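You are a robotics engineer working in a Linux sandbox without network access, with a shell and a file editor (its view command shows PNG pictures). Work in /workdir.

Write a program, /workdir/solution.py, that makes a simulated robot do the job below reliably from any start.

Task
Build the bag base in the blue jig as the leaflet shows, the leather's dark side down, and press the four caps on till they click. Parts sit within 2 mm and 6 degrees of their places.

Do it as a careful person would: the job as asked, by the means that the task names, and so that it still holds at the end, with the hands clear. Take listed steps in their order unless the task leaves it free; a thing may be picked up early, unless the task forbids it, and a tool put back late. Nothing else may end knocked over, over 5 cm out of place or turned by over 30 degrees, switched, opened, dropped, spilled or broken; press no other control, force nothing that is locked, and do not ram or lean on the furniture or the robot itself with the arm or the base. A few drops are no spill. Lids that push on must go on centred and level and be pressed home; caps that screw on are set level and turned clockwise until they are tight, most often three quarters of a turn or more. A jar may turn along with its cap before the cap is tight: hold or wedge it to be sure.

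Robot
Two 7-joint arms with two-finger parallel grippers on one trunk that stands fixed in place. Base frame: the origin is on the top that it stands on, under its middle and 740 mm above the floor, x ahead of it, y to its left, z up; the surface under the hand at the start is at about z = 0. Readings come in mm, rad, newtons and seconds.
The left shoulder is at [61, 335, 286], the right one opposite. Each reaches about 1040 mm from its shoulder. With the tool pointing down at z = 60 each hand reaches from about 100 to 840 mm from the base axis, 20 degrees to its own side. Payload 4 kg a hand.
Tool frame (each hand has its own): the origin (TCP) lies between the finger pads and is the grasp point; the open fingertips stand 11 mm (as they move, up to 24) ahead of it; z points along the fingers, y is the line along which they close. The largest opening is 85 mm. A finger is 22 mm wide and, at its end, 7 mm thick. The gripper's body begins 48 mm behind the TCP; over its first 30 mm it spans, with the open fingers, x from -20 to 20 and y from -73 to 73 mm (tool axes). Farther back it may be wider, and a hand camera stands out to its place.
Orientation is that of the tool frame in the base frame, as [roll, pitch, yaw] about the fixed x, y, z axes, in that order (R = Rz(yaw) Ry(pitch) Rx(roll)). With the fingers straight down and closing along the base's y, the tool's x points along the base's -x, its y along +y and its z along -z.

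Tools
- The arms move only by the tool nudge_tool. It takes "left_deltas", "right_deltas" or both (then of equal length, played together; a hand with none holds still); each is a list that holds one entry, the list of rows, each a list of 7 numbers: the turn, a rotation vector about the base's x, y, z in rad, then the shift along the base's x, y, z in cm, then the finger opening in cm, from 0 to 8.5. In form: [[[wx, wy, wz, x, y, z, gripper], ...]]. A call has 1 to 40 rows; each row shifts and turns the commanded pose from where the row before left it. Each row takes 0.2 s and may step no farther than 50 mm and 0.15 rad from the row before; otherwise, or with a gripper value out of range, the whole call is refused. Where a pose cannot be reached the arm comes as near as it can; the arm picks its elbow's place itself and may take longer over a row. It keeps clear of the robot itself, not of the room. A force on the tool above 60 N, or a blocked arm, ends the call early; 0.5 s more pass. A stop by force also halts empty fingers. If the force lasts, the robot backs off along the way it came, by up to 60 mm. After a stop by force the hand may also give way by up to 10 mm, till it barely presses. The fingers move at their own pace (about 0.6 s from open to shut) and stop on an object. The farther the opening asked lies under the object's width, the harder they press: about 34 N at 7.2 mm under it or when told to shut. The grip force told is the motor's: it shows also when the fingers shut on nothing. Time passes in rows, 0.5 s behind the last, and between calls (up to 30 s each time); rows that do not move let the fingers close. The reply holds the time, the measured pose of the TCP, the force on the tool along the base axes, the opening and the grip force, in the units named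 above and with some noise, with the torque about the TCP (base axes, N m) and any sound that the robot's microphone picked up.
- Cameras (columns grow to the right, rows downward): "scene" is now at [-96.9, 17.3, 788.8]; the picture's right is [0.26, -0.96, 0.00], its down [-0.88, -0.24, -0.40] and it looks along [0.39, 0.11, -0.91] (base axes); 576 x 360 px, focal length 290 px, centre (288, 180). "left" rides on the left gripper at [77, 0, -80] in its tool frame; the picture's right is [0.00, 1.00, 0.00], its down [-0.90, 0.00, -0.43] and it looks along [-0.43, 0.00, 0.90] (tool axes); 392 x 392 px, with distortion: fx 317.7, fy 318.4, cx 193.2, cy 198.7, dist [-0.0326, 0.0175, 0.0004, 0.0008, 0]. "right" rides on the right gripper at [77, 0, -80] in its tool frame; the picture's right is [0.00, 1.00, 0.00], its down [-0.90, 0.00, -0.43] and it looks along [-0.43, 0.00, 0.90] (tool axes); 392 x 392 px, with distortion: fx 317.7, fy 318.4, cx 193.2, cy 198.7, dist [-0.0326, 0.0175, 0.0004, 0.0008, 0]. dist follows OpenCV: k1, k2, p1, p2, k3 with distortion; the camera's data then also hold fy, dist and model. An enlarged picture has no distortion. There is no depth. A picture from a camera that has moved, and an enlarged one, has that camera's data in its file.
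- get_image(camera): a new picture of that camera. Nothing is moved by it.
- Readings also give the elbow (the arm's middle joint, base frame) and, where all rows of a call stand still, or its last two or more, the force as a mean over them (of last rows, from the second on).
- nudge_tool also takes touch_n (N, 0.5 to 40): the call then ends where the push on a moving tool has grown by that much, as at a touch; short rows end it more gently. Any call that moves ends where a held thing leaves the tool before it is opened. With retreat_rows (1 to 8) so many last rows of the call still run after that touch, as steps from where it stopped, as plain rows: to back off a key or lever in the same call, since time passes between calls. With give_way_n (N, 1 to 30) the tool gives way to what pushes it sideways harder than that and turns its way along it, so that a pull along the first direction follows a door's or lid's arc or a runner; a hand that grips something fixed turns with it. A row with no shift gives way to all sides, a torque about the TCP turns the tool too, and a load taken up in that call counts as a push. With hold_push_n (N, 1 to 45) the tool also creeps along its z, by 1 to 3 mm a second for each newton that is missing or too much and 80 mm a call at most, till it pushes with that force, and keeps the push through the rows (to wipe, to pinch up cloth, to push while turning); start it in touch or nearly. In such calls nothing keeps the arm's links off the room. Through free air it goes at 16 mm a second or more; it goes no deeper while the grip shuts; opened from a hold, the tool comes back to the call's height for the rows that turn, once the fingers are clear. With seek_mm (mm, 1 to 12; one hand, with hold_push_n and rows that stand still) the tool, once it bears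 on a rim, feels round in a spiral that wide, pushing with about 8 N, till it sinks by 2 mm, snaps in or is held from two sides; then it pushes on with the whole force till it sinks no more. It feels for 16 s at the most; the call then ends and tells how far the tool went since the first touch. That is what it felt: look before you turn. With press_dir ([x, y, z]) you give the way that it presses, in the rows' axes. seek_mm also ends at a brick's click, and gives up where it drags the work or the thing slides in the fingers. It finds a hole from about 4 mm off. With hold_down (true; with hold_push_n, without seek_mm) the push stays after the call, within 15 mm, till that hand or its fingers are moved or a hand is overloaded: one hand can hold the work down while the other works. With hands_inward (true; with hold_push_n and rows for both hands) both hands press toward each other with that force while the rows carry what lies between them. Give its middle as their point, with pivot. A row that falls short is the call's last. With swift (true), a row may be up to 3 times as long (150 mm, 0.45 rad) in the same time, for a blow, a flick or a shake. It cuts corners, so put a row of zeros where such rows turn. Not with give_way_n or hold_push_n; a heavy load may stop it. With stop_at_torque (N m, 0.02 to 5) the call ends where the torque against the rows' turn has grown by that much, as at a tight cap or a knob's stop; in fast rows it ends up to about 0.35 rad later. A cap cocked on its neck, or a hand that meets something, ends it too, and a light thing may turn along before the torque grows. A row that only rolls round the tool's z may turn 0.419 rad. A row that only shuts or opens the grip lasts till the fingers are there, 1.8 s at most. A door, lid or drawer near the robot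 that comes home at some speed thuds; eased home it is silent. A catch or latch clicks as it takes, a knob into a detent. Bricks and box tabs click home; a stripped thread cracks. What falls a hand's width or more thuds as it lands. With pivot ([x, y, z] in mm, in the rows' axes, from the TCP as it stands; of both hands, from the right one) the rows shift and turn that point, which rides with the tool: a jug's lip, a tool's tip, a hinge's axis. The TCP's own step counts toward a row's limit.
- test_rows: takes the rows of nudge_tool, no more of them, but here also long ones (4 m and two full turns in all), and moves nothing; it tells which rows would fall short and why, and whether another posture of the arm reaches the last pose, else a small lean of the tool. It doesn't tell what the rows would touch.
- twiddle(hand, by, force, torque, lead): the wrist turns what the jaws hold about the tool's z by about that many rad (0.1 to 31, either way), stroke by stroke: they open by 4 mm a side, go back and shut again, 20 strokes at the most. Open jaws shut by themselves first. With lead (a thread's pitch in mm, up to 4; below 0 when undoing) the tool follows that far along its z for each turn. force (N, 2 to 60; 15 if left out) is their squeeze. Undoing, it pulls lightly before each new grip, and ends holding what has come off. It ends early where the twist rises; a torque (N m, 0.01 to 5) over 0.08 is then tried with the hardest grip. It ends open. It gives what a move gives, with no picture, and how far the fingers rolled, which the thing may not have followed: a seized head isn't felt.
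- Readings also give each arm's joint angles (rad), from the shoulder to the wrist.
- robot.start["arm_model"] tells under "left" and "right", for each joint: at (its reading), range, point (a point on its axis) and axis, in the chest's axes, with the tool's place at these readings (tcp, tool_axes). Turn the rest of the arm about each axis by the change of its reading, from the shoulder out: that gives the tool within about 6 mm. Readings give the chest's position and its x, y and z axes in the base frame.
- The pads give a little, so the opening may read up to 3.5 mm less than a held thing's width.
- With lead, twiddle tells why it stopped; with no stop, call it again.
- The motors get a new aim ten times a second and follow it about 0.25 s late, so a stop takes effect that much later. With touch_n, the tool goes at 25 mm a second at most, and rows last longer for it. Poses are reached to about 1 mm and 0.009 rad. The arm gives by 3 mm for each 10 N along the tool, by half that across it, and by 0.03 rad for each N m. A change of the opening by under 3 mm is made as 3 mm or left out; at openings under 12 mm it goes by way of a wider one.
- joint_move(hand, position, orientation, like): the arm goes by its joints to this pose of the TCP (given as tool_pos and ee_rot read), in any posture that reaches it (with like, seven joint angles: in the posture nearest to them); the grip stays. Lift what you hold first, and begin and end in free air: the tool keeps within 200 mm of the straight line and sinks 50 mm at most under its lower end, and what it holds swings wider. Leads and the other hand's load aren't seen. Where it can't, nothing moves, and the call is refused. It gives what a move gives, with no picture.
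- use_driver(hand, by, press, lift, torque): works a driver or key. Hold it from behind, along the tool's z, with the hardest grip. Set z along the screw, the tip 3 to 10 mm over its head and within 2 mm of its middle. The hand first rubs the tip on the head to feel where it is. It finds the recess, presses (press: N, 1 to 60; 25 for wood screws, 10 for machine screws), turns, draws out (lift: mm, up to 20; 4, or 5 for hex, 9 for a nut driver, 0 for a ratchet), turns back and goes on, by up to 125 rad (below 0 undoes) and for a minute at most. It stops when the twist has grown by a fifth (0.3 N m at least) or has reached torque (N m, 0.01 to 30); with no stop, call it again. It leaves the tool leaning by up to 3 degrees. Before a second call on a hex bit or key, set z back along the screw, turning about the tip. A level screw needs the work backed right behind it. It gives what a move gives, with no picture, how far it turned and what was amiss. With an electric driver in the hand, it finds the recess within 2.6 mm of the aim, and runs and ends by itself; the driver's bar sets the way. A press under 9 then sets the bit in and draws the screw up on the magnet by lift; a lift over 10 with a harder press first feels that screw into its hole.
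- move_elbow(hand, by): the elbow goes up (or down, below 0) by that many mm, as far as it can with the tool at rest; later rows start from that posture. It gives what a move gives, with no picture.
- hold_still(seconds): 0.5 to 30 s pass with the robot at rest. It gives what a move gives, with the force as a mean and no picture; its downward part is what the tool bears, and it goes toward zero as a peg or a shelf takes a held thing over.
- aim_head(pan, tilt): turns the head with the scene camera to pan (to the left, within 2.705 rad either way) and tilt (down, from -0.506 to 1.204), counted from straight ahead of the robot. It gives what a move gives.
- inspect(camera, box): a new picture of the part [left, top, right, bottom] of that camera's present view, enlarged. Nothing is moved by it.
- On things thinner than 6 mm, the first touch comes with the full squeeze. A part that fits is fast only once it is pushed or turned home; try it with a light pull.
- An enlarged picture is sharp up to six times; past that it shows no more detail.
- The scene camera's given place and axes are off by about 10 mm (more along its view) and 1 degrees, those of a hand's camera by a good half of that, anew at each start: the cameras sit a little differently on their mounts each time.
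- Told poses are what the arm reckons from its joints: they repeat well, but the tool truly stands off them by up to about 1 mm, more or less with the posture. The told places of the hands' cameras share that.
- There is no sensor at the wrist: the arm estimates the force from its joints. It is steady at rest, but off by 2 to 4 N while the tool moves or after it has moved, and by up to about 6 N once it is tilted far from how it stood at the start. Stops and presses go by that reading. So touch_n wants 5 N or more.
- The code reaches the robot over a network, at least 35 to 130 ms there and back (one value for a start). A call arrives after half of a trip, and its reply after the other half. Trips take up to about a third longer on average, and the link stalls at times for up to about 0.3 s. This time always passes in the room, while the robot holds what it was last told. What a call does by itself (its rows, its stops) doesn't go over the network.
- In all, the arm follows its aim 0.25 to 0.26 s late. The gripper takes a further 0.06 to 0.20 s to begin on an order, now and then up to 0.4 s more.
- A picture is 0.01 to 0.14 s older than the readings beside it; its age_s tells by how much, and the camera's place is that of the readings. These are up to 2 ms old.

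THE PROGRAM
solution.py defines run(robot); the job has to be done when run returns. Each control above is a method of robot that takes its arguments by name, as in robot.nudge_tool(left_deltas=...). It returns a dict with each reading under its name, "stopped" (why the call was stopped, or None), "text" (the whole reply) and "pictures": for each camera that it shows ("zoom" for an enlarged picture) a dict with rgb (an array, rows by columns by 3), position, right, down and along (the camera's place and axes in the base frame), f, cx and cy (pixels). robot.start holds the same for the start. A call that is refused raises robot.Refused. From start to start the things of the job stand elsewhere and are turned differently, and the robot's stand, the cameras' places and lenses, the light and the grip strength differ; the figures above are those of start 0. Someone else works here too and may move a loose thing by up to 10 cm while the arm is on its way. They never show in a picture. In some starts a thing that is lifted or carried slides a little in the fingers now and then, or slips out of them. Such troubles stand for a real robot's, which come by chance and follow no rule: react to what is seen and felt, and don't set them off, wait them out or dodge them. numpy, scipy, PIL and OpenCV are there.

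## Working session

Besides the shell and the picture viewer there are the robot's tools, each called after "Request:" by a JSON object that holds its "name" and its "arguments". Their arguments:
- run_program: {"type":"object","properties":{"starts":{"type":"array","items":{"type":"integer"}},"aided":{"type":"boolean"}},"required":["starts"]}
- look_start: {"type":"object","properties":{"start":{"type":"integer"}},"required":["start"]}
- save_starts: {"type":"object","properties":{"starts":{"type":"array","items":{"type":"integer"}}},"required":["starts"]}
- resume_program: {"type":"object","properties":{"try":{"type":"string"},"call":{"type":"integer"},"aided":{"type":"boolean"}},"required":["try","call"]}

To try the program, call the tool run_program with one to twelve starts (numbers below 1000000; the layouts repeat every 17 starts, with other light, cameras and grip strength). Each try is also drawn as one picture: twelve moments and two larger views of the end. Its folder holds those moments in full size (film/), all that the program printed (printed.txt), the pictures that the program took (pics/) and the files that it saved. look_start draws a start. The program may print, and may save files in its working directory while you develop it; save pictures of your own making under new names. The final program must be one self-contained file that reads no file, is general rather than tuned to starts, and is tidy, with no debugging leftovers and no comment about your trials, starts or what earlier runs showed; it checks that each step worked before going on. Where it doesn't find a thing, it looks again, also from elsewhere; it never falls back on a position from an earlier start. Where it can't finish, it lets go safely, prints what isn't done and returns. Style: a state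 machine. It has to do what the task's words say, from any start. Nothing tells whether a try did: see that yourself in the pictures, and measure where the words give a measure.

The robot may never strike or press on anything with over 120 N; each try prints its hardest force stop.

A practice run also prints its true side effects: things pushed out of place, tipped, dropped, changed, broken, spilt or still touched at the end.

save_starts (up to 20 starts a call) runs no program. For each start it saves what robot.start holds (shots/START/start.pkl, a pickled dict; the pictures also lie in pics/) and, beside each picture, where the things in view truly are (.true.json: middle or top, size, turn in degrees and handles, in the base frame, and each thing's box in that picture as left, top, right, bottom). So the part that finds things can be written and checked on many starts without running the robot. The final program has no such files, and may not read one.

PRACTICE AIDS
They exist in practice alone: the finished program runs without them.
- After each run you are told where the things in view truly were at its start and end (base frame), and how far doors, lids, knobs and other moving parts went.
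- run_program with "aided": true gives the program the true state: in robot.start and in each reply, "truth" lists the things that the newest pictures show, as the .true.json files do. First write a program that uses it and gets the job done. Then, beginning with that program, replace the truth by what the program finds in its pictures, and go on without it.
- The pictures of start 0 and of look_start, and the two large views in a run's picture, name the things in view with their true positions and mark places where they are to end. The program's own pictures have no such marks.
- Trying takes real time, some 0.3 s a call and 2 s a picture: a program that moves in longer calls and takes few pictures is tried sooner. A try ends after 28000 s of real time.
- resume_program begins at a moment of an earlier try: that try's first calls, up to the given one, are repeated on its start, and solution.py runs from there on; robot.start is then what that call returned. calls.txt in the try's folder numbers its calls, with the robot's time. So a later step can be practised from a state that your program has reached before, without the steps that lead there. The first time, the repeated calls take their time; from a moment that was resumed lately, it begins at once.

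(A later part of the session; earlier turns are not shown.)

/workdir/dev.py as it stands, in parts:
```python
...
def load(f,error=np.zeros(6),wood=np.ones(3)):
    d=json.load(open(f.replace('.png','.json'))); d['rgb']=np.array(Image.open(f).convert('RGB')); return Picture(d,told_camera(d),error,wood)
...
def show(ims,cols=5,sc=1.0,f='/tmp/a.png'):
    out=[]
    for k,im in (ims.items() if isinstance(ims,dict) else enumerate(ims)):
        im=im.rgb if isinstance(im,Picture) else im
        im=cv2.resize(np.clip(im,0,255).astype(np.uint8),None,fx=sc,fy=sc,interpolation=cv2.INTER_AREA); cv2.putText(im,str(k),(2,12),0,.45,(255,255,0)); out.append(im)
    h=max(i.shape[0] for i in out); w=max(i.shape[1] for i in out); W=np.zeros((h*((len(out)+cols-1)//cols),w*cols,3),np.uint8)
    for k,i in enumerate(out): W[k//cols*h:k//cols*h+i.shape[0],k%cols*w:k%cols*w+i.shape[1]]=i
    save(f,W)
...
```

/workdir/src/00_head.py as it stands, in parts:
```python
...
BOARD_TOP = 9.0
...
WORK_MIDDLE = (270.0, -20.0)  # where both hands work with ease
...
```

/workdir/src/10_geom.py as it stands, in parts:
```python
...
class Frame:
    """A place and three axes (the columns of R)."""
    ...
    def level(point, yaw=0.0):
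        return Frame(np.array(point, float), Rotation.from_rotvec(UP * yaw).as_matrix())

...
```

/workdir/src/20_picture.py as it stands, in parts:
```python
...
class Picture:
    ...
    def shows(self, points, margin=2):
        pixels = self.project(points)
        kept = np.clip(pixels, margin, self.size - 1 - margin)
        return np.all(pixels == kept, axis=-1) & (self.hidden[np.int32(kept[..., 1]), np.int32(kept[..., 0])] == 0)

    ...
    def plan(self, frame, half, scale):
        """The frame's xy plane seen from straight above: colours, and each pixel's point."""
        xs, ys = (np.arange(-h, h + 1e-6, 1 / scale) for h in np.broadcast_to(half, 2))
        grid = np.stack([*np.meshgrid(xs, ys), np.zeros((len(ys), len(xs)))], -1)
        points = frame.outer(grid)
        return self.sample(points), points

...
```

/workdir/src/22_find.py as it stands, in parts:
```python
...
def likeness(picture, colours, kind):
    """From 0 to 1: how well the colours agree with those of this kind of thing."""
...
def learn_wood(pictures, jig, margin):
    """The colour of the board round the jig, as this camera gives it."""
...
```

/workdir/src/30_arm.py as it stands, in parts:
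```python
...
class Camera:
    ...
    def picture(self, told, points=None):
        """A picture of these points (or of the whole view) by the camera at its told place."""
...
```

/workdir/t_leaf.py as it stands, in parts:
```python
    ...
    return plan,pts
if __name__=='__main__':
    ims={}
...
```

View /tmp/a.png

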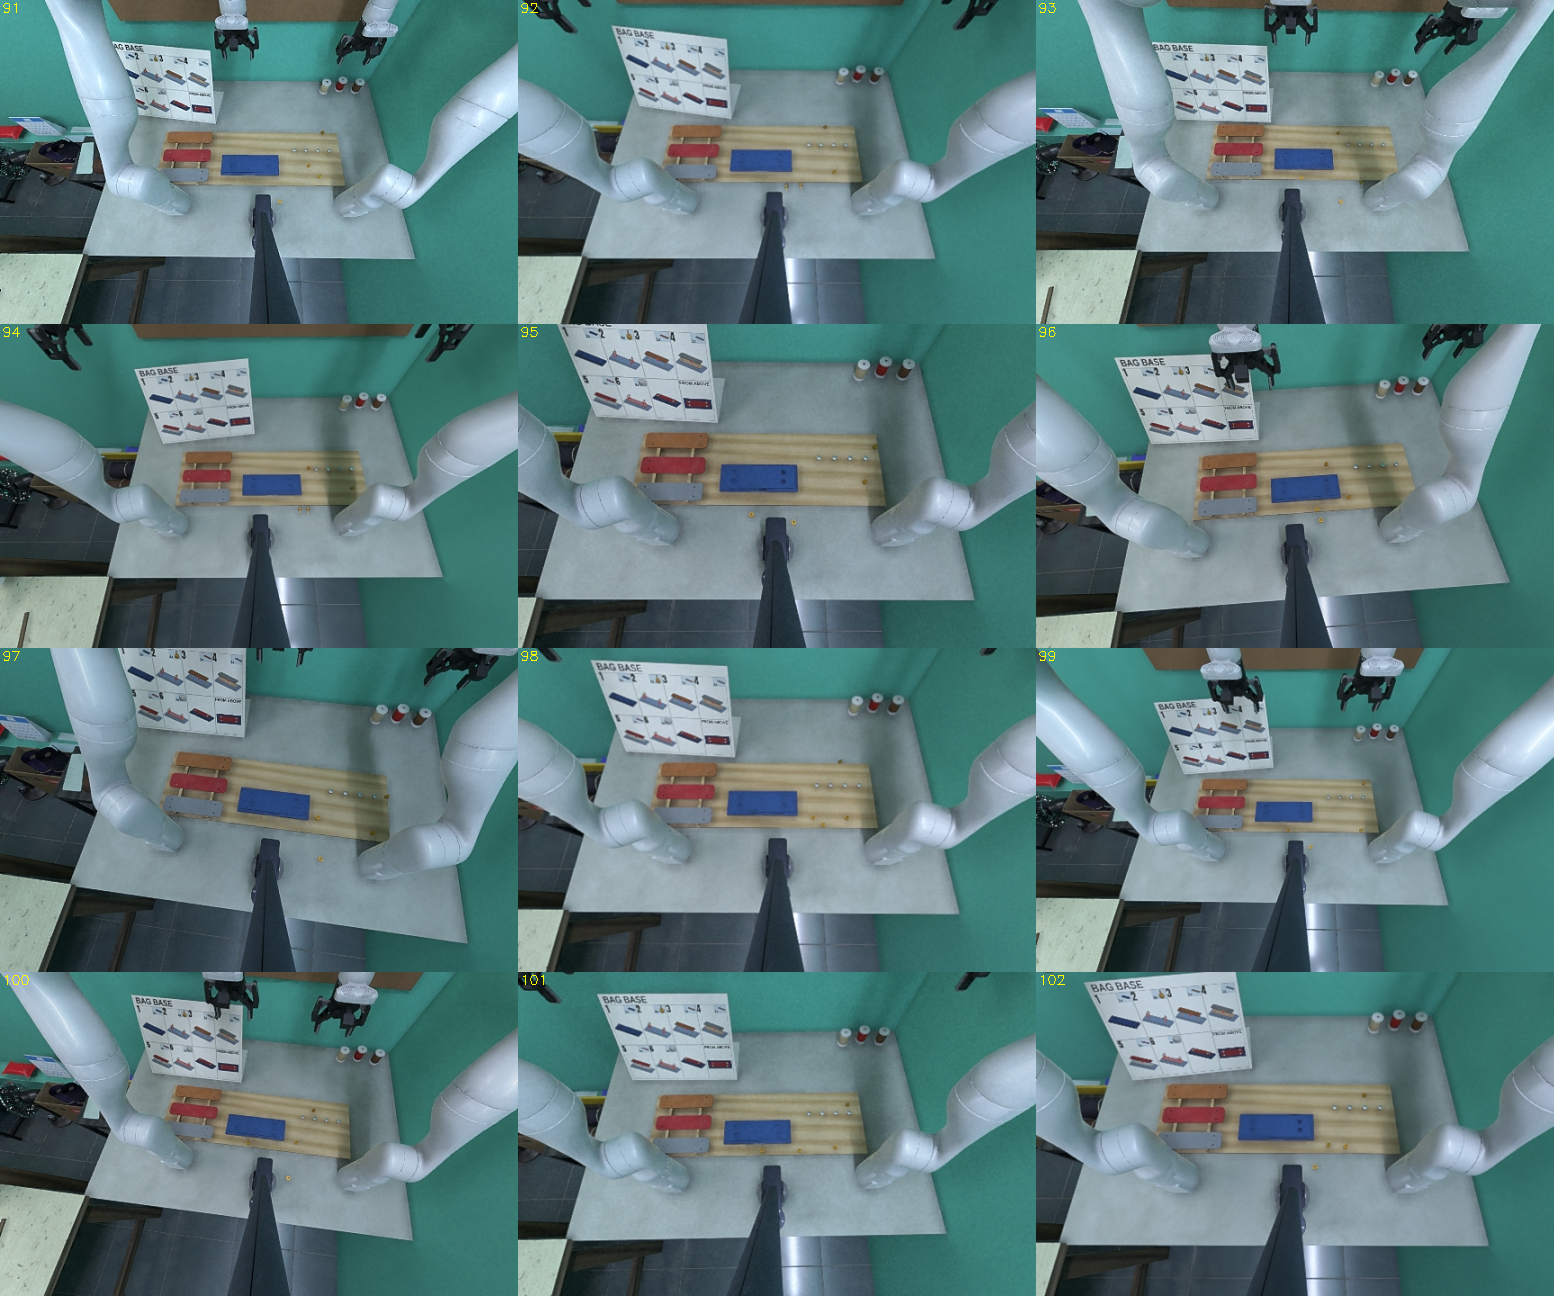

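```bash
cd /workdir && cat > t_leaf2.py <<'E'
from dev import *
import sys
def whole(run):
    for f in sorted(glob.glob(f'{run}/pics/*scene.png'))[1:]:
        d=json.load(open(f.replace('.png','.json')))
        p=load(f); p.wood=learn_wood([p],Frame.level((*WORK_MIDDLE,BOARD_TOP),np.pi/2),70.); return p,d
def find_leaflet(picture):
    colours, points = picture.plan(Frame.level((600,0,0)), (200,700), 0.25)
    paper = cv2.morphologyEx(colours, cv2.MORPH_CLOSE, np.ones((15, 15)))
    ink = (colours.mean(-1) < 0.7 * paper.mean(-1)) & (likeness(picture, paper, "cap") > 0.5) & picture.shows(points)
    _, groups = cv2.connectedComponents(cv2.dilate(np.uint8(ink), np.ones((21, 21))))
    best=ink & (groups == np.argmax(np.bincount(groups[ink], minlength=1)))
    return colours,ink,best,points
if __name__=='__main__':
    ims={}
    for r in sorted(glob.glob('runs/04[68]_start*')):
        p,d=whole(r); c,ink,best,pts=find_leaflet(p)
        near=cv2.dilate(np.uint8(best),cv2.getStructuringElement(cv2.MORPH_ELLIPSE,(29,29)))>0
        c=c.copy(); c[near]*=np.float32([1,.7,1]); c[ink]=(0,255,255); c[best]=(255,0,0); ims[r[-3:]]=c
        print(r[-3:],d.get('dist'),best.sum(),ink.sum(),pts[best].min(0)[:2],end='; ')
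    show(ims,cols=11,sc=1.4)
E
python t_leaf2.py
```

```text
t81 None 2351 3028 [400. 160.]; t82 None 2547 3331 [400. 120.]; t83 None 2248 2966 [480. 172.]; t84 None 2093 2629 [444. 128.]; t85 None 2229 2833 [400. 172.]; t86 None 2437 3170 [492.  52.]; t87 None 2352 3070 [524.  56.]; Traceback (most recent call last):
  File "/workdir/t_leaf2.py", line 20, in <module>
    print(r[-3:],d.get('dist'),best.sum(),ink.sum(),pts[best].min(0)[:2],end='; ')
                                                    ~~~~~~~~~~~~~^^^
    return umr_minimum(a, axis, None, out, keepdims, initial, where)
ValueError: zero-size array to reduction operation minimum which has no identity
```

View /tmp/a.png

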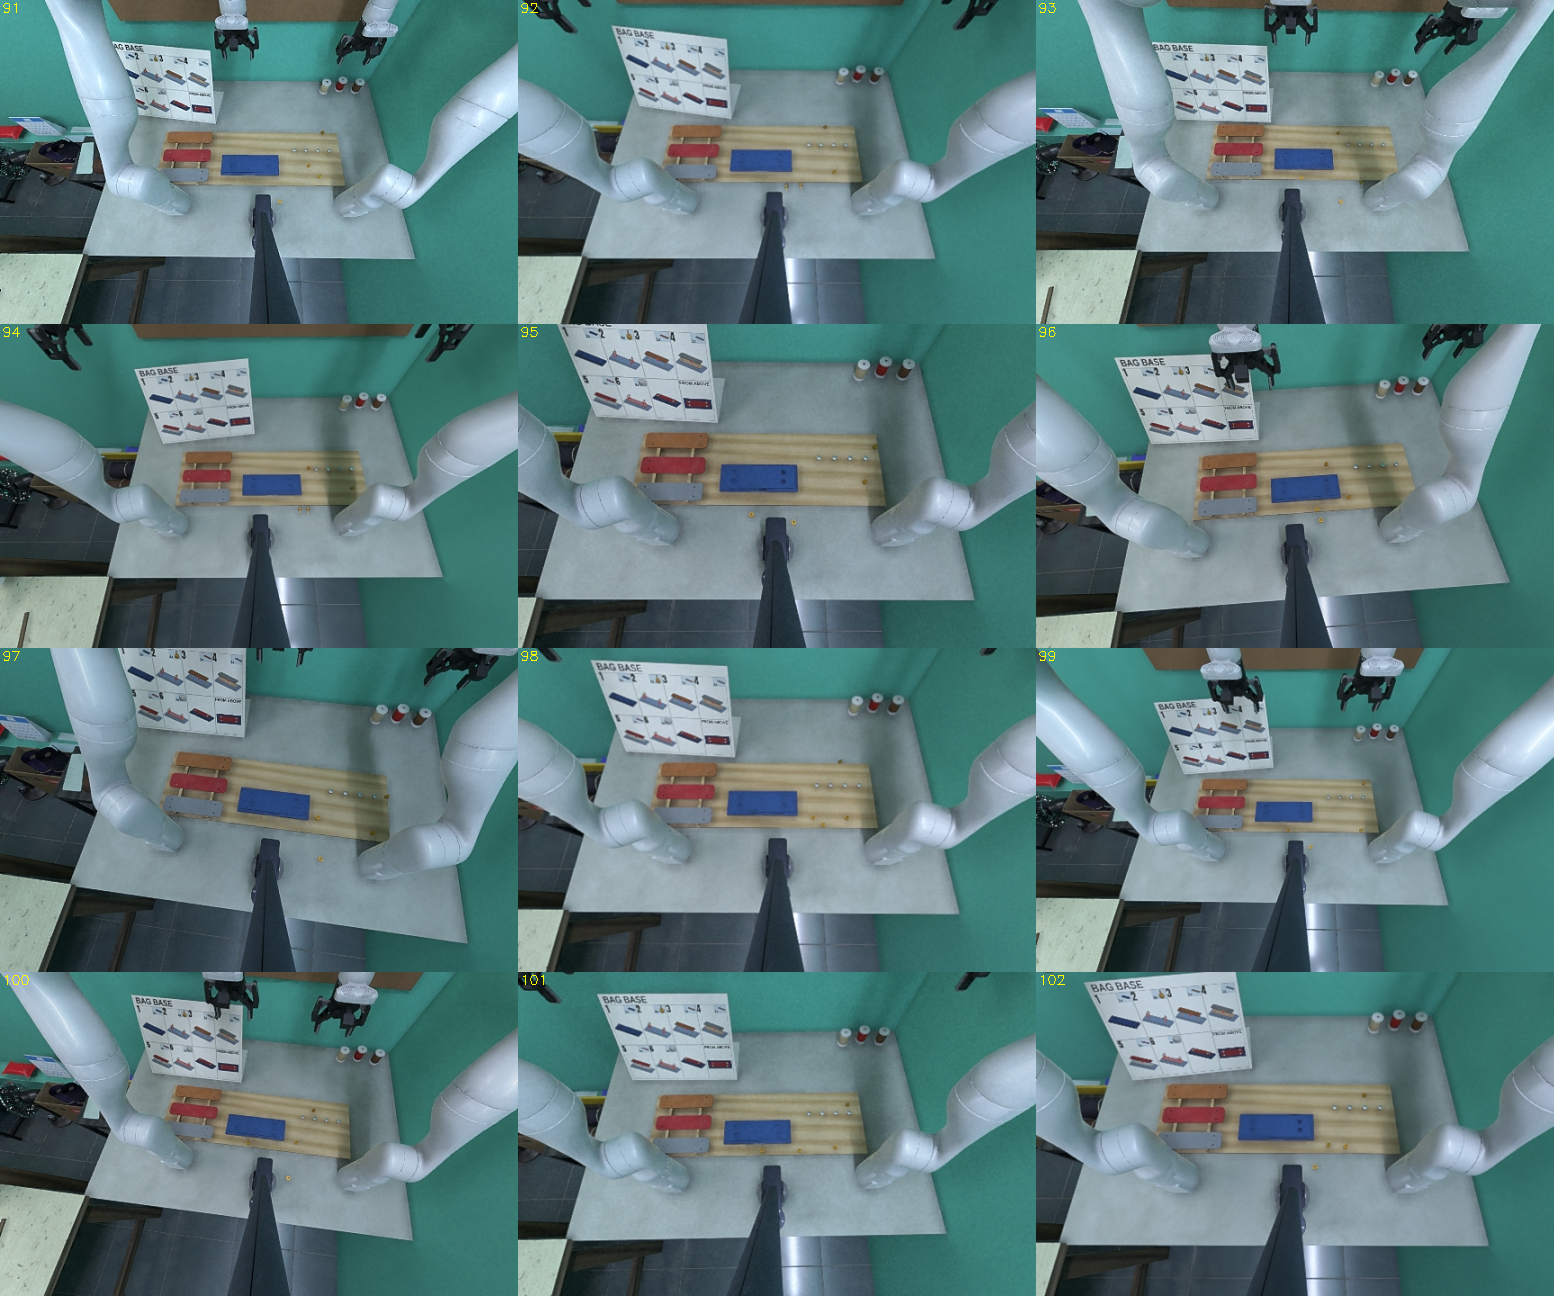

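```bash
cd /workdir && wc -l src/*.py && cat t_leaf2.py && cat mk.sh && cat ed.py && ls runs | tail -30
```

```text
   85 src/00_head.py
  126 src/10_geom.py
   73 src/20_picture.py
   88 src/22_find.py
  333 src/24_fit.py
  253 src/30_arm.py
  858 src/40_build.py
 1816 total
from dev import *
import sys
def whole(run):
    for f in sorted(glob.glob(f'{run}/pics/*scene.png'))[1:]:
        d=json.load(open(f.replace('.png','.json')))
        p=load(f); p.wood=learn_wood([p],Frame.level((*WORK_MIDDLE,BOARD_TOP),np.pi/2),70.); return p,d
def find_leaflet(picture):
    colours, points = picture.plan(Frame.level((600,0,0)), (200,700), 0.25)
    paper = cv2.morphologyEx(colours, cv2.MORPH_CLOSE, np.ones((15, 15)))
    ink = (colours.mean(-1) < 0.7 * paper.mean(-1)) & (likeness(picture, paper, "cap") > 0.5) & picture.shows(points)
    _, groups = cv2.connectedComponents(cv2.dilate(np.uint8(ink), np.ones((21, 21))))
    best=ink & (groups == np.argmax(np.bincount(groups[ink], minlength=1)))
    return colours,ink,best,points
if __name__=='__main__':
    ims={}
    for r in sorted(glob.glob('runs/04[68]_start*')):
        p,d=whole(r); c,ink,best,pts=find_leaflet(p)
        near=cv2.dilate(np.uint8(best),cv2.getStructuringElement(cv2.MORPH_ELLIPSE,(29,29)))>0
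        c=c.copy(); c[near]*=np.float32([1,.7,1]); c[ink]=(0,255,255); c[best]=(255,0,0); ims[r[-3:]]=c
        print(r[-3:],d.get('dist'),best.sum(),ink.sum(),pts[best].min(0)[:2],end='; ')
    show(ims,cols=11,sc=1.4)
#!/bin/bash
# mk.sh [clean | RUN CALL [extra.py]]
cd /workdir
if [ "$1" = clean ]; then cat src/*.py > solution.py; else cat src/*.py dbg.py > solution.py; fi
if [ -n "$2" ]; then echo "_RESUME='$(cat runs/$1/s$(printf %04d $2).txt)'" >> solution.py; fi
if [ -n "$3" ]; then cat $3 >> solution.py; fi
if [ -n "$X" ]; then cat $X >> solution.py; fi
python -m py_compile solution.py && (python -m pyflakes solution.py 2>/dev/null | head)
B='src/40_build.py'; A='src/30_arm.py'; H='src/00_head.py'; F='src/24_fit.py'; G='src/10_geom.py'; D='src/22_find.py'; P='src/20_picture.py'
def sub(f,a,b,n=1):
    s=open(f).read(); assert s.count(a)==n,(f,a,s.count(a)); open(f,'w').write(s.replace(a,b))
def between(f,a,b,new):
    s=open(f).read(); i=s.index(a); j=s.index(b,i); open(f,'w').write(s[:i]+new+s[j:])
045_start74
045_start75
045_start76
045_start77
045_start78
045_start79
045_start80
046_start81
046_start82
046_start83
046_start84
046_start85
046_start86
046_start87
046_start88
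046_start89
046_start90
047_start85
048_start100
048_start101
048_start102
048_start91
048_start92
048_start93
048_start94
048_start95
048_start96
048_start97
048_start98
048_start99
```

```bash
cd /workdir && cat src/00_head.py src/10_geom.py src/20_picture.py src/22_find.py
```

```text
"""Build the bag base in the blue jig: four feet, three panels, four caps.

The scene camera finds the parts roughly. The hand cameras, calibrated on the
jig's pockets, measure them and their places finely. A state machine (class
Builder) looks at the jig, fetches the next part, fits it and checks it.
Lengths are in mm, angles in rad, forces in N.
"""

from contextlib import suppress
from dataclasses import dataclass
from functools import cached_property, partial
from itertools import product

import cv2
import numpy as np
from scipy.optimize import least_squares
from scipy.spatial.transform import Rotation

# Heights over the table.
BOARD_TOP = 9.0
RAIL_TOP = 21.5
JIG_TOP = 28.0
POCKET_FLOOR = 23.0
SURFACES = np.array([0.0, BOARD_TOP, POCKET_FLOOR, JIG_TOP])

# Sizes of the parts.
JIG_SIZE = np.array([240.0, 90.0])
PANEL_SIZE = np.array([200.0, 56.0])
PANEL_CORNER = 13.0
PANELS = {"leather": 4.0, "stiffener": 3.0, "lining": 3.0}  # thicknesses, in the leaflet's order
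PATTERN = np.array([[75.0, 15, 0], [75, -15, 0], [-75, 15, 0], [-75, -15, 0]])  # pockets and holes
POCKET_RADIUS = 8.0
HOLE_RADIUS = 2.7
HEAD_RADIUS = 7.5
HEAD_HEIGHT = 9.0
PIN_RADIUS = 2.0
PIN_TIP_RADIUS = 0.95
PIN_LENGTH = 15.0
HEAD_TOP = POCKET_FLOOR + HEAD_HEIGHT
PIN_TOP = HEAD_TOP + PIN_LENGTH
STACK_TOPS = HEAD_TOP + np.cumsum([0.0, *PANELS.values()])  # with no, one, two and three panels on
CAP_RADIUS = 7.5
CAP_CROWN_RADIUS = 7.0
BORE_RADIUS = 2.15
CAP_HEIGHT = 7.6  # to the rim of its crown
CAP_DOME = 0.9
CAP_HOME = PIN_TOP + 4.0  # the rim of its crown, once it has clicked
RAIL_OFFSET = 53.0  # the rack's two rails, from the middle of a panel on it

# Colours, counted from the board's wood: redness, yellowness, and how far each may stray.
TINTS = {
    "board": (-0.1, 0.0, 0.27, 0.14),
    "jig": (-0.55, -0.75, 0.45, 0.3),
    "light side": (0.3, 0.16, 0.18, 0.17),
    "dark side": (0.3, -0.14, 0.2, 0.17),
    "stiffener": (-0.18, -0.35, 0.16, 0.075),
    "cap": (-0.3, -0.24, 0.3, 0.15),
    "lining": (0.87, -0.35, 0.4, 0.3),
}
BRASS_YELLOWNESS = 0.36

# The hand.
FINGERTIP = 24.0  # from the TCP to the closed fingertips, the point that poses here stand for
DOWN = np.diag([-1.0, 1.0, -1.0])
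UP = np.array([0.0, 0.0, 1.0])
WRIST_LENGTH = 333.5  # from the fingertips back to the wrist's middle
HAND_SPINE = np.array([[60, 0, -110], [0, 40, -100], [0, -40, -100], [0, 0, -200], [0, 0, -WRIST_LENGTH]])
WRIST_REACH = (235.0, 730.0)  # least and greatest distance of the wrist from the shoulder
POST_RADIUS = 74.0  # nothing lies nearer to the mast's or an arm's axis
TRAVEL_HEIGHT = 70.0
ROOMY = 200.0  # this far ahead of the robot, a hand turns freely
OVERVIEW_HEIGHT = 310.0  # clears all that stands on the table
GATES = {"left": (280.0, 120.0, 200.0), "right": (280.0, -120.0, 200.0)}  # on the way to and from the parks
PARKS = {"left": (400.0, 450.0, 430.0), "right": (420.0, -420.0, 430.0)}
MEETING = np.array([380.0, 0.0, 260.0])  # where a panel is passed from hand to hand
WORK_MIDDLE = (270.0, -20.0)  # where both hands work with ease
TABLE_MIDDLE, TABLE_HALF = (210.0, -20.0), (310.0, 520.0)  # the part of the table that is searched
MOST_STEPS = 500
MOST_SETBACKS_A_PART = 24


class Setback(Exception):
    """A step did not work; the state machine looks again and goes on from there."""


# ---------------------------------------------------------------- geometry

def unit(v):
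    return v / np.linalg.norm(v, axis=-1, keepdims=True)


def heading(angle):
    angle = np.asarray(angle, float)
    return np.stack([np.cos(angle), np.sin(angle), np.zeros_like(angle)], -1)


def wrap(angle, period=2 * np.pi):
    return (angle + period / 2) % period - period / 2


def level_distance(a, b):
    return float(np.hypot(a[0] - b[0], a[1] - b[1]))


def at_height(point, z):
    return np.array([point[0], point[1], z], float)


@dataclass
class Frame:
    """A place and three axes (the columns of R)."""
    p: np.ndarray
    R: np.ndarray

    @staticmethod
    def level(point, yaw=0.0):
        return Frame(np.array(point, float), Rotation.from_rotvec(UP * yaw).as_matrix())

    @property
    def yaw(self):
        return float(np.arctan2(self.R[1, 0], self.R[0, 0]))

    @property
    def tilt(self):
        return float(np.arccos(np.clip(self.R[2, 2], -1, 1)))

    def outer(self, points):
        return self.p + np.asarray(points, float) @ self.R.T

    def inner(self, points):
        return (np.asarray(points, float) - self.p) @ self.R

    def times(self, other):
        return Frame(self.outer(other.p), self.R @ other.R)

    def inverse(self):
        return Frame(-self.p @ self.R, self.R.T)

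    def moved(self, step):
        """This frame shifted by step[:3] and turned by step[3:], along its own axes."""
        return self.times(Frame(np.asarray(step[:3], float), Rotation.from_rotvec(step[3:6]).as_matrix()))


def pose(point, yaw, lean=0.0, roll=0.0):
    """A hand's pose: the fingertips' place, then yaw, lean (camera side up) and roll."""
    return np.array([*point, yaw, lean, roll], float)


def hand_frame(hand_pose):
    return Frame(hand_pose[:3].copy(), Rotation.from_euler("ZYX", hand_pose[3:]).as_matrix() @ DOWN)


def hand_pose(frame, near_yaw):
    yaw, lean, roll = Rotation.from_matrix(frame.R @ DOWN).as_euler("ZYX")
    return pose(frame.p, near_yaw + wrap(yaw - near_yaw), lean, roll)


def wrist_of(hand_pose):
    return hand_frame(hand_pose).outer(HAND_SPINE[-1])


def raised(start, by):
    return start + np.array([0, 0, by, 0, 0, 0])


def finger_rise(gap):
    """How far the fingertips draw back from their closed place at this opening."""
    return 57.0 - np.sqrt(57.15 ** 2 - (gap / 2 - 6) ** 2)


def finger_points(gap, side):
    """Points on the outside of one finger, in the hand's frame."""
    sections = ((0, 11, 7), (8, 11, 9), (20, 11, 14), (38, 20, 25), (70, 20, 35))  # height, half width, thickness
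    return np.array([(x, side * (gap / 2 + y), -height - finger_rise(gap)) for height, half, thickness in sections
                     for x in np.linspace(-half, half, 5) for y in (0, thickness / 2, thickness)])


def hand_points(gap):
    """Points on the outside of the fingers and of the gripper's body, in the hand's frame."""
    body = [46 * heading(angle) - UP * height for angle in np.arange(12) * np.pi / 6 for height in range(100, 240, 20)]
    return np.vstack([finger_points(gap, 1), finger_points(gap, -1), body])


def clearance(points, boxes):
    """The least distance of the points from boxes, each given by its top's frame and its half size."""
    least = np.inf
    for top, half in boxes:
        local = top.inner(points)
        least = min(least, np.maximum((np.abs(local[:, :2]) - half).max(1), local[:, 2]).min())
    return least


def cramping(room):
    """The cost of having no more room than this."""
    return max(0.0, 6 - room) + 4 * max(0.0, -room)


def lift_over(points, boxes):
    """How far the points have to rise to pass over the boxes that they are above or close to."""
    lift = 0.0
    for top, half in boxes:
        local = top.inner(points)
        lift = max(lift, -local[(np.abs(local[:, :2]) - half).max(1) < 4, 2].min(initial=0.0))
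    return lift


def around(point, half):
    """The corners of a level square round a point."""
    return point + half * np.array([[1, 1, 0], [1, -1, 0], [-1, 1, 0], [-1, -1, 0]])


# ---------------------------------------------------------------- pictures

def told_camera(data):
    axes = np.array([data["right"], data["down"], data["along"]], float).T
    return Frame(np.array(data["position"], float), Rotation.from_matrix(axes).as_matrix())


class Picture:
    """A picture with its camera; `error` is how the camera truly stands off its told place."""

    def __init__(self, data, told, error, wood=np.ones(3)):
        self.rgb = np.asarray(data["rgb"], np.float32)
        self.told = told
        self.camera = self.told.moved(error)
        self.focal = np.array([data["f"], data.get("fy", data["f"])], float)
        self.middle = np.array([data["cx"], data["cy"]], float) - 0.5
        self.size = np.array(self.rgb.shape[1::-1])
        self.wood = np.asarray(wood, np.float32)
        self.hidden = np.zeros(self.rgb.shape[:2], np.uint8)

    @cached_property
    def slopes(self):
        """The colours' change from pixel to pixel, to the right and downward."""
        smooth = cv2.GaussianBlur(self.rgb, (0, 0), 1.0 if self.focal[0] < 1000 else 1.4)
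        return np.gradient(smooth, axis=1), np.gradient(smooth, axis=0)

    @cached_property
    def sharp_slopes(self):
        """The same, without the soft changes of shade and gloss."""
        return [slope - cv2.GaussianBlur(slope, (0, 0), 2.5) for slope in self.slopes]

    def project(self, points):
        seen = self.camera.inner(points)
        return self.middle + self.focal * seen[..., :2] / np.maximum(seen[..., 2:], 1.0)

    def rays(self, pixels):
        flat = (np.asarray(pixels, float) - self.middle) / self.focal
        return unit(np.concatenate([flat, np.ones_like(flat[..., :1])], -1) @ self.camera.R.T)

    def on_plane(self, pixels, z):
        rays = self.rays(pixels)
        return self.camera.p + rays * (z - self.camera.p[2]) / rays[..., 2:]

    def hide(self, points):
        """Leave out what lies behind the body that these points span."""
        cv2.fillConvexPoly(self.hidden, cv2.convexHull(np.int32(self.project(points))), 1)

    def shows(self, points, margin=2):
        pixels = self.project(points)
        kept = np.clip(pixels, margin, self.size - 1 - margin)
        return np.all(pixels == kept, axis=-1) & (self.hidden[np.int32(kept[..., 1]), np.int32(kept[..., 0])] == 0)

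    def sample(self, points):
        """The colours at a two-dimensional array of points."""
        pixels = self.project(points).astype(np.float32)
        return cv2.remap(self.rgb, pixels[..., 0], pixels[..., 1], cv2.INTER_LINEAR, borderMode=cv2.BORDER_REPLICATE)

    def pixels_per_mm(self, point):
        return float(self.focal[0] / self.camera.inner(point)[2])

    def plan(self, frame, half, scale):
        """The frame's xy plane seen from straight above: colours, and each pixel's point."""
        xs, ys = (np.arange(-h, h + 1e-6, 1 / scale) for h in np.broadcast_to(half, 2))
        grid = np.stack([*np.meshgrid(xs, ys), np.zeros((len(ys), len(xs)))], -1)
        points = frame.outer(grid)
        return self.sample(points), points

    def tints(self, colours):
        """Redness and yellowness (logs of R/G and G/B), counted from those of the board's wood."""
        logs = np.log(colours + 4.0) - np.log(self.wood + 4.0)
        return logs[..., 0] - logs[..., 1], logs[..., 1] - logs[..., 2]


# ---------------------------------------------------------------- finding things roughly

def likeness(picture, colours, kind):
    """From 0 to 1: how well the colours agree with those of this kind of thing."""
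    if kind == "leather":
        return np.maximum(likeness(picture, colours, "light side"), likeness(picture, colours, "dark side"))
    red, yellow = picture.tints(colours)
    if kind == "foot":
        least = BRASS_YELLOWNESS * np.interp(colours[..., 1], (210, 250), (1.0, 0.5))  # glare pales it
        return np.clip((yellow - least) * 8 + 0.5, 0, 1) * (red < 0.6)
    own_red, own_yellow, red_spread, yellow_spread = TINTS[kind]
    return np.exp(-(((red - own_red) / red_spread) ** 2 + ((yellow - own_yellow) / yellow_spread) ** 2) ** 2)


def share(picture, kind, frame, half):
    """How much of a patch in the frame's xy plane shows the colour of this kind of thing."""
    colours, points = picture.plan(frame, half, 1.0)
    return float(np.mean(likeness(picture, colours, kind) * picture.shows(points)))


def likeness_plan(pictures, kind, middle, half, scale):
    """The likeness over a level patch, put together from the pictures, and each pixel's point."""
    plan = 0.0
    for picture in pictures:
        colours, points = picture.plan(Frame.level(middle), half, scale)
        plan = np.maximum(plan, picture.shows(points) * likeness(picture, colours, kind))
    return plan.astype(np.float32), points


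def find_slab(pictures, kind, middle, half):
    """The frame of the jig or of a panel, from its colour and size; None where it isn't seen."""
    size = JIG_SIZE if kind == "jig" else PANEL_SIZE
    scale, border = 0.5, 8.0
    plan, points = likeness_plan(pictures, kind, middle, half, scale)
    reach = int((np.hypot(*size) / 2 + border) * scale)
    xs, ys = np.meshgrid(*[np.arange(-reach, reach + 1) / scale] * 2)

    def rectangle(yaw, size):
        beyond = np.maximum(np.abs(xs * np.cos(yaw) + ys * np.sin(yaw)) - size[0] / 2,
                            np.abs(ys * np.cos(yaw) - xs * np.sin(yaw)) - size[1] / 2)
        return np.clip(0.5 - beyond * scale, 0, 1)

    def best_place(yaw):
        inside = rectangle(yaw, size)
        around = rectangle(yaw, size + 2 * border) - inside
        if kind == "jig":
            inside -= rectangle(yaw, PANEL_SIZE)  # where panels may cover it
        pattern = (inside / inside.sum() - around / around.sum()).astype(np.float32)
        _, score, _, (column, row) = cv2.minMaxLoc(cv2.filter2D(plan, -1, pattern, borderType=cv2.BORDER_CONSTANT))
        return score, yaw, row, column

    yaw = max(map(best_place, np.arange(0, np.pi, 0.1)))[1]
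    score, yaw, row, column = max(map(best_place, yaw + np.linspace(-0.07, 0.07, 11)))
    return Frame.level(points[row, column], yaw % np.pi) if score > (0.45 if kind == "jig" else 0.25) else None


def find_small(picture, kind, middle, half):
    """Places that may hold a foot or a cap, each with a score: brass spots, or grey ones unlike all round them."""
    colours, points = picture.plan(Frame.level(middle), half, 1.0)

    def blurred(plan, width):
        return cv2.GaussianBlur(np.float32(plan), (0, 0), width)

    score = blurred(likeness(picture, colours, kind), 3)
    if kind == "cap":
        light = np.log(colours.mean(-1) + 8)
        detail = np.abs(blurred(light, 1) - blurred(light, 3))
        traits = blurred(np.dstack([*picture.tints(colours), 0.4 * light, 3 * detail]), 3.5)
        shifts = np.rint(20 * heading(np.arange(48) * np.pi / 24)[:, :2]).astype(int)
        unlike = np.min([np.linalg.norm(traits - np.roll(traits, shift, (0, 1)), axis=-1) for shift in shifts], axis=0)
        grey_round = np.median([np.roll(score, shift, (0, 1)) for shift in shifts], axis=0)
        print_round = blurred(light < blurred(light, 10) - 0.3, 30) * grey_round > 0.012  # as on the leaflet
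        score = np.tanh(6 * unlike) * np.minimum(1, 2 * score) * (1 - 0.3 * grey_round) * ~print_round
    score = score * picture.shows(points, 8 * picture.pixels_per_mm(middle))
    peaks = (score > 0.3) & (score == cv2.dilate(score, np.ones((19, 19))))
    return list(zip(score[peaks], points[peaks]))


def learn_wood(pictures, jig, margin):
    """The colour of the board round the jig, as this camera gives it."""
    samples = []
    for picture in pictures:
        colours, points = picture.plan(jig, JIG_SIZE / 2 + margin, 0.5)
        beside = np.any(np.abs(jig.inner(points)[..., :2]) > JIG_SIZE / 2 + 10, axis=-1)
        samples.append(colours[beside & picture.shows(points) & (colours.max(-1) < 250)])
    return np.median(np.concatenate(samples), axis=0)
```

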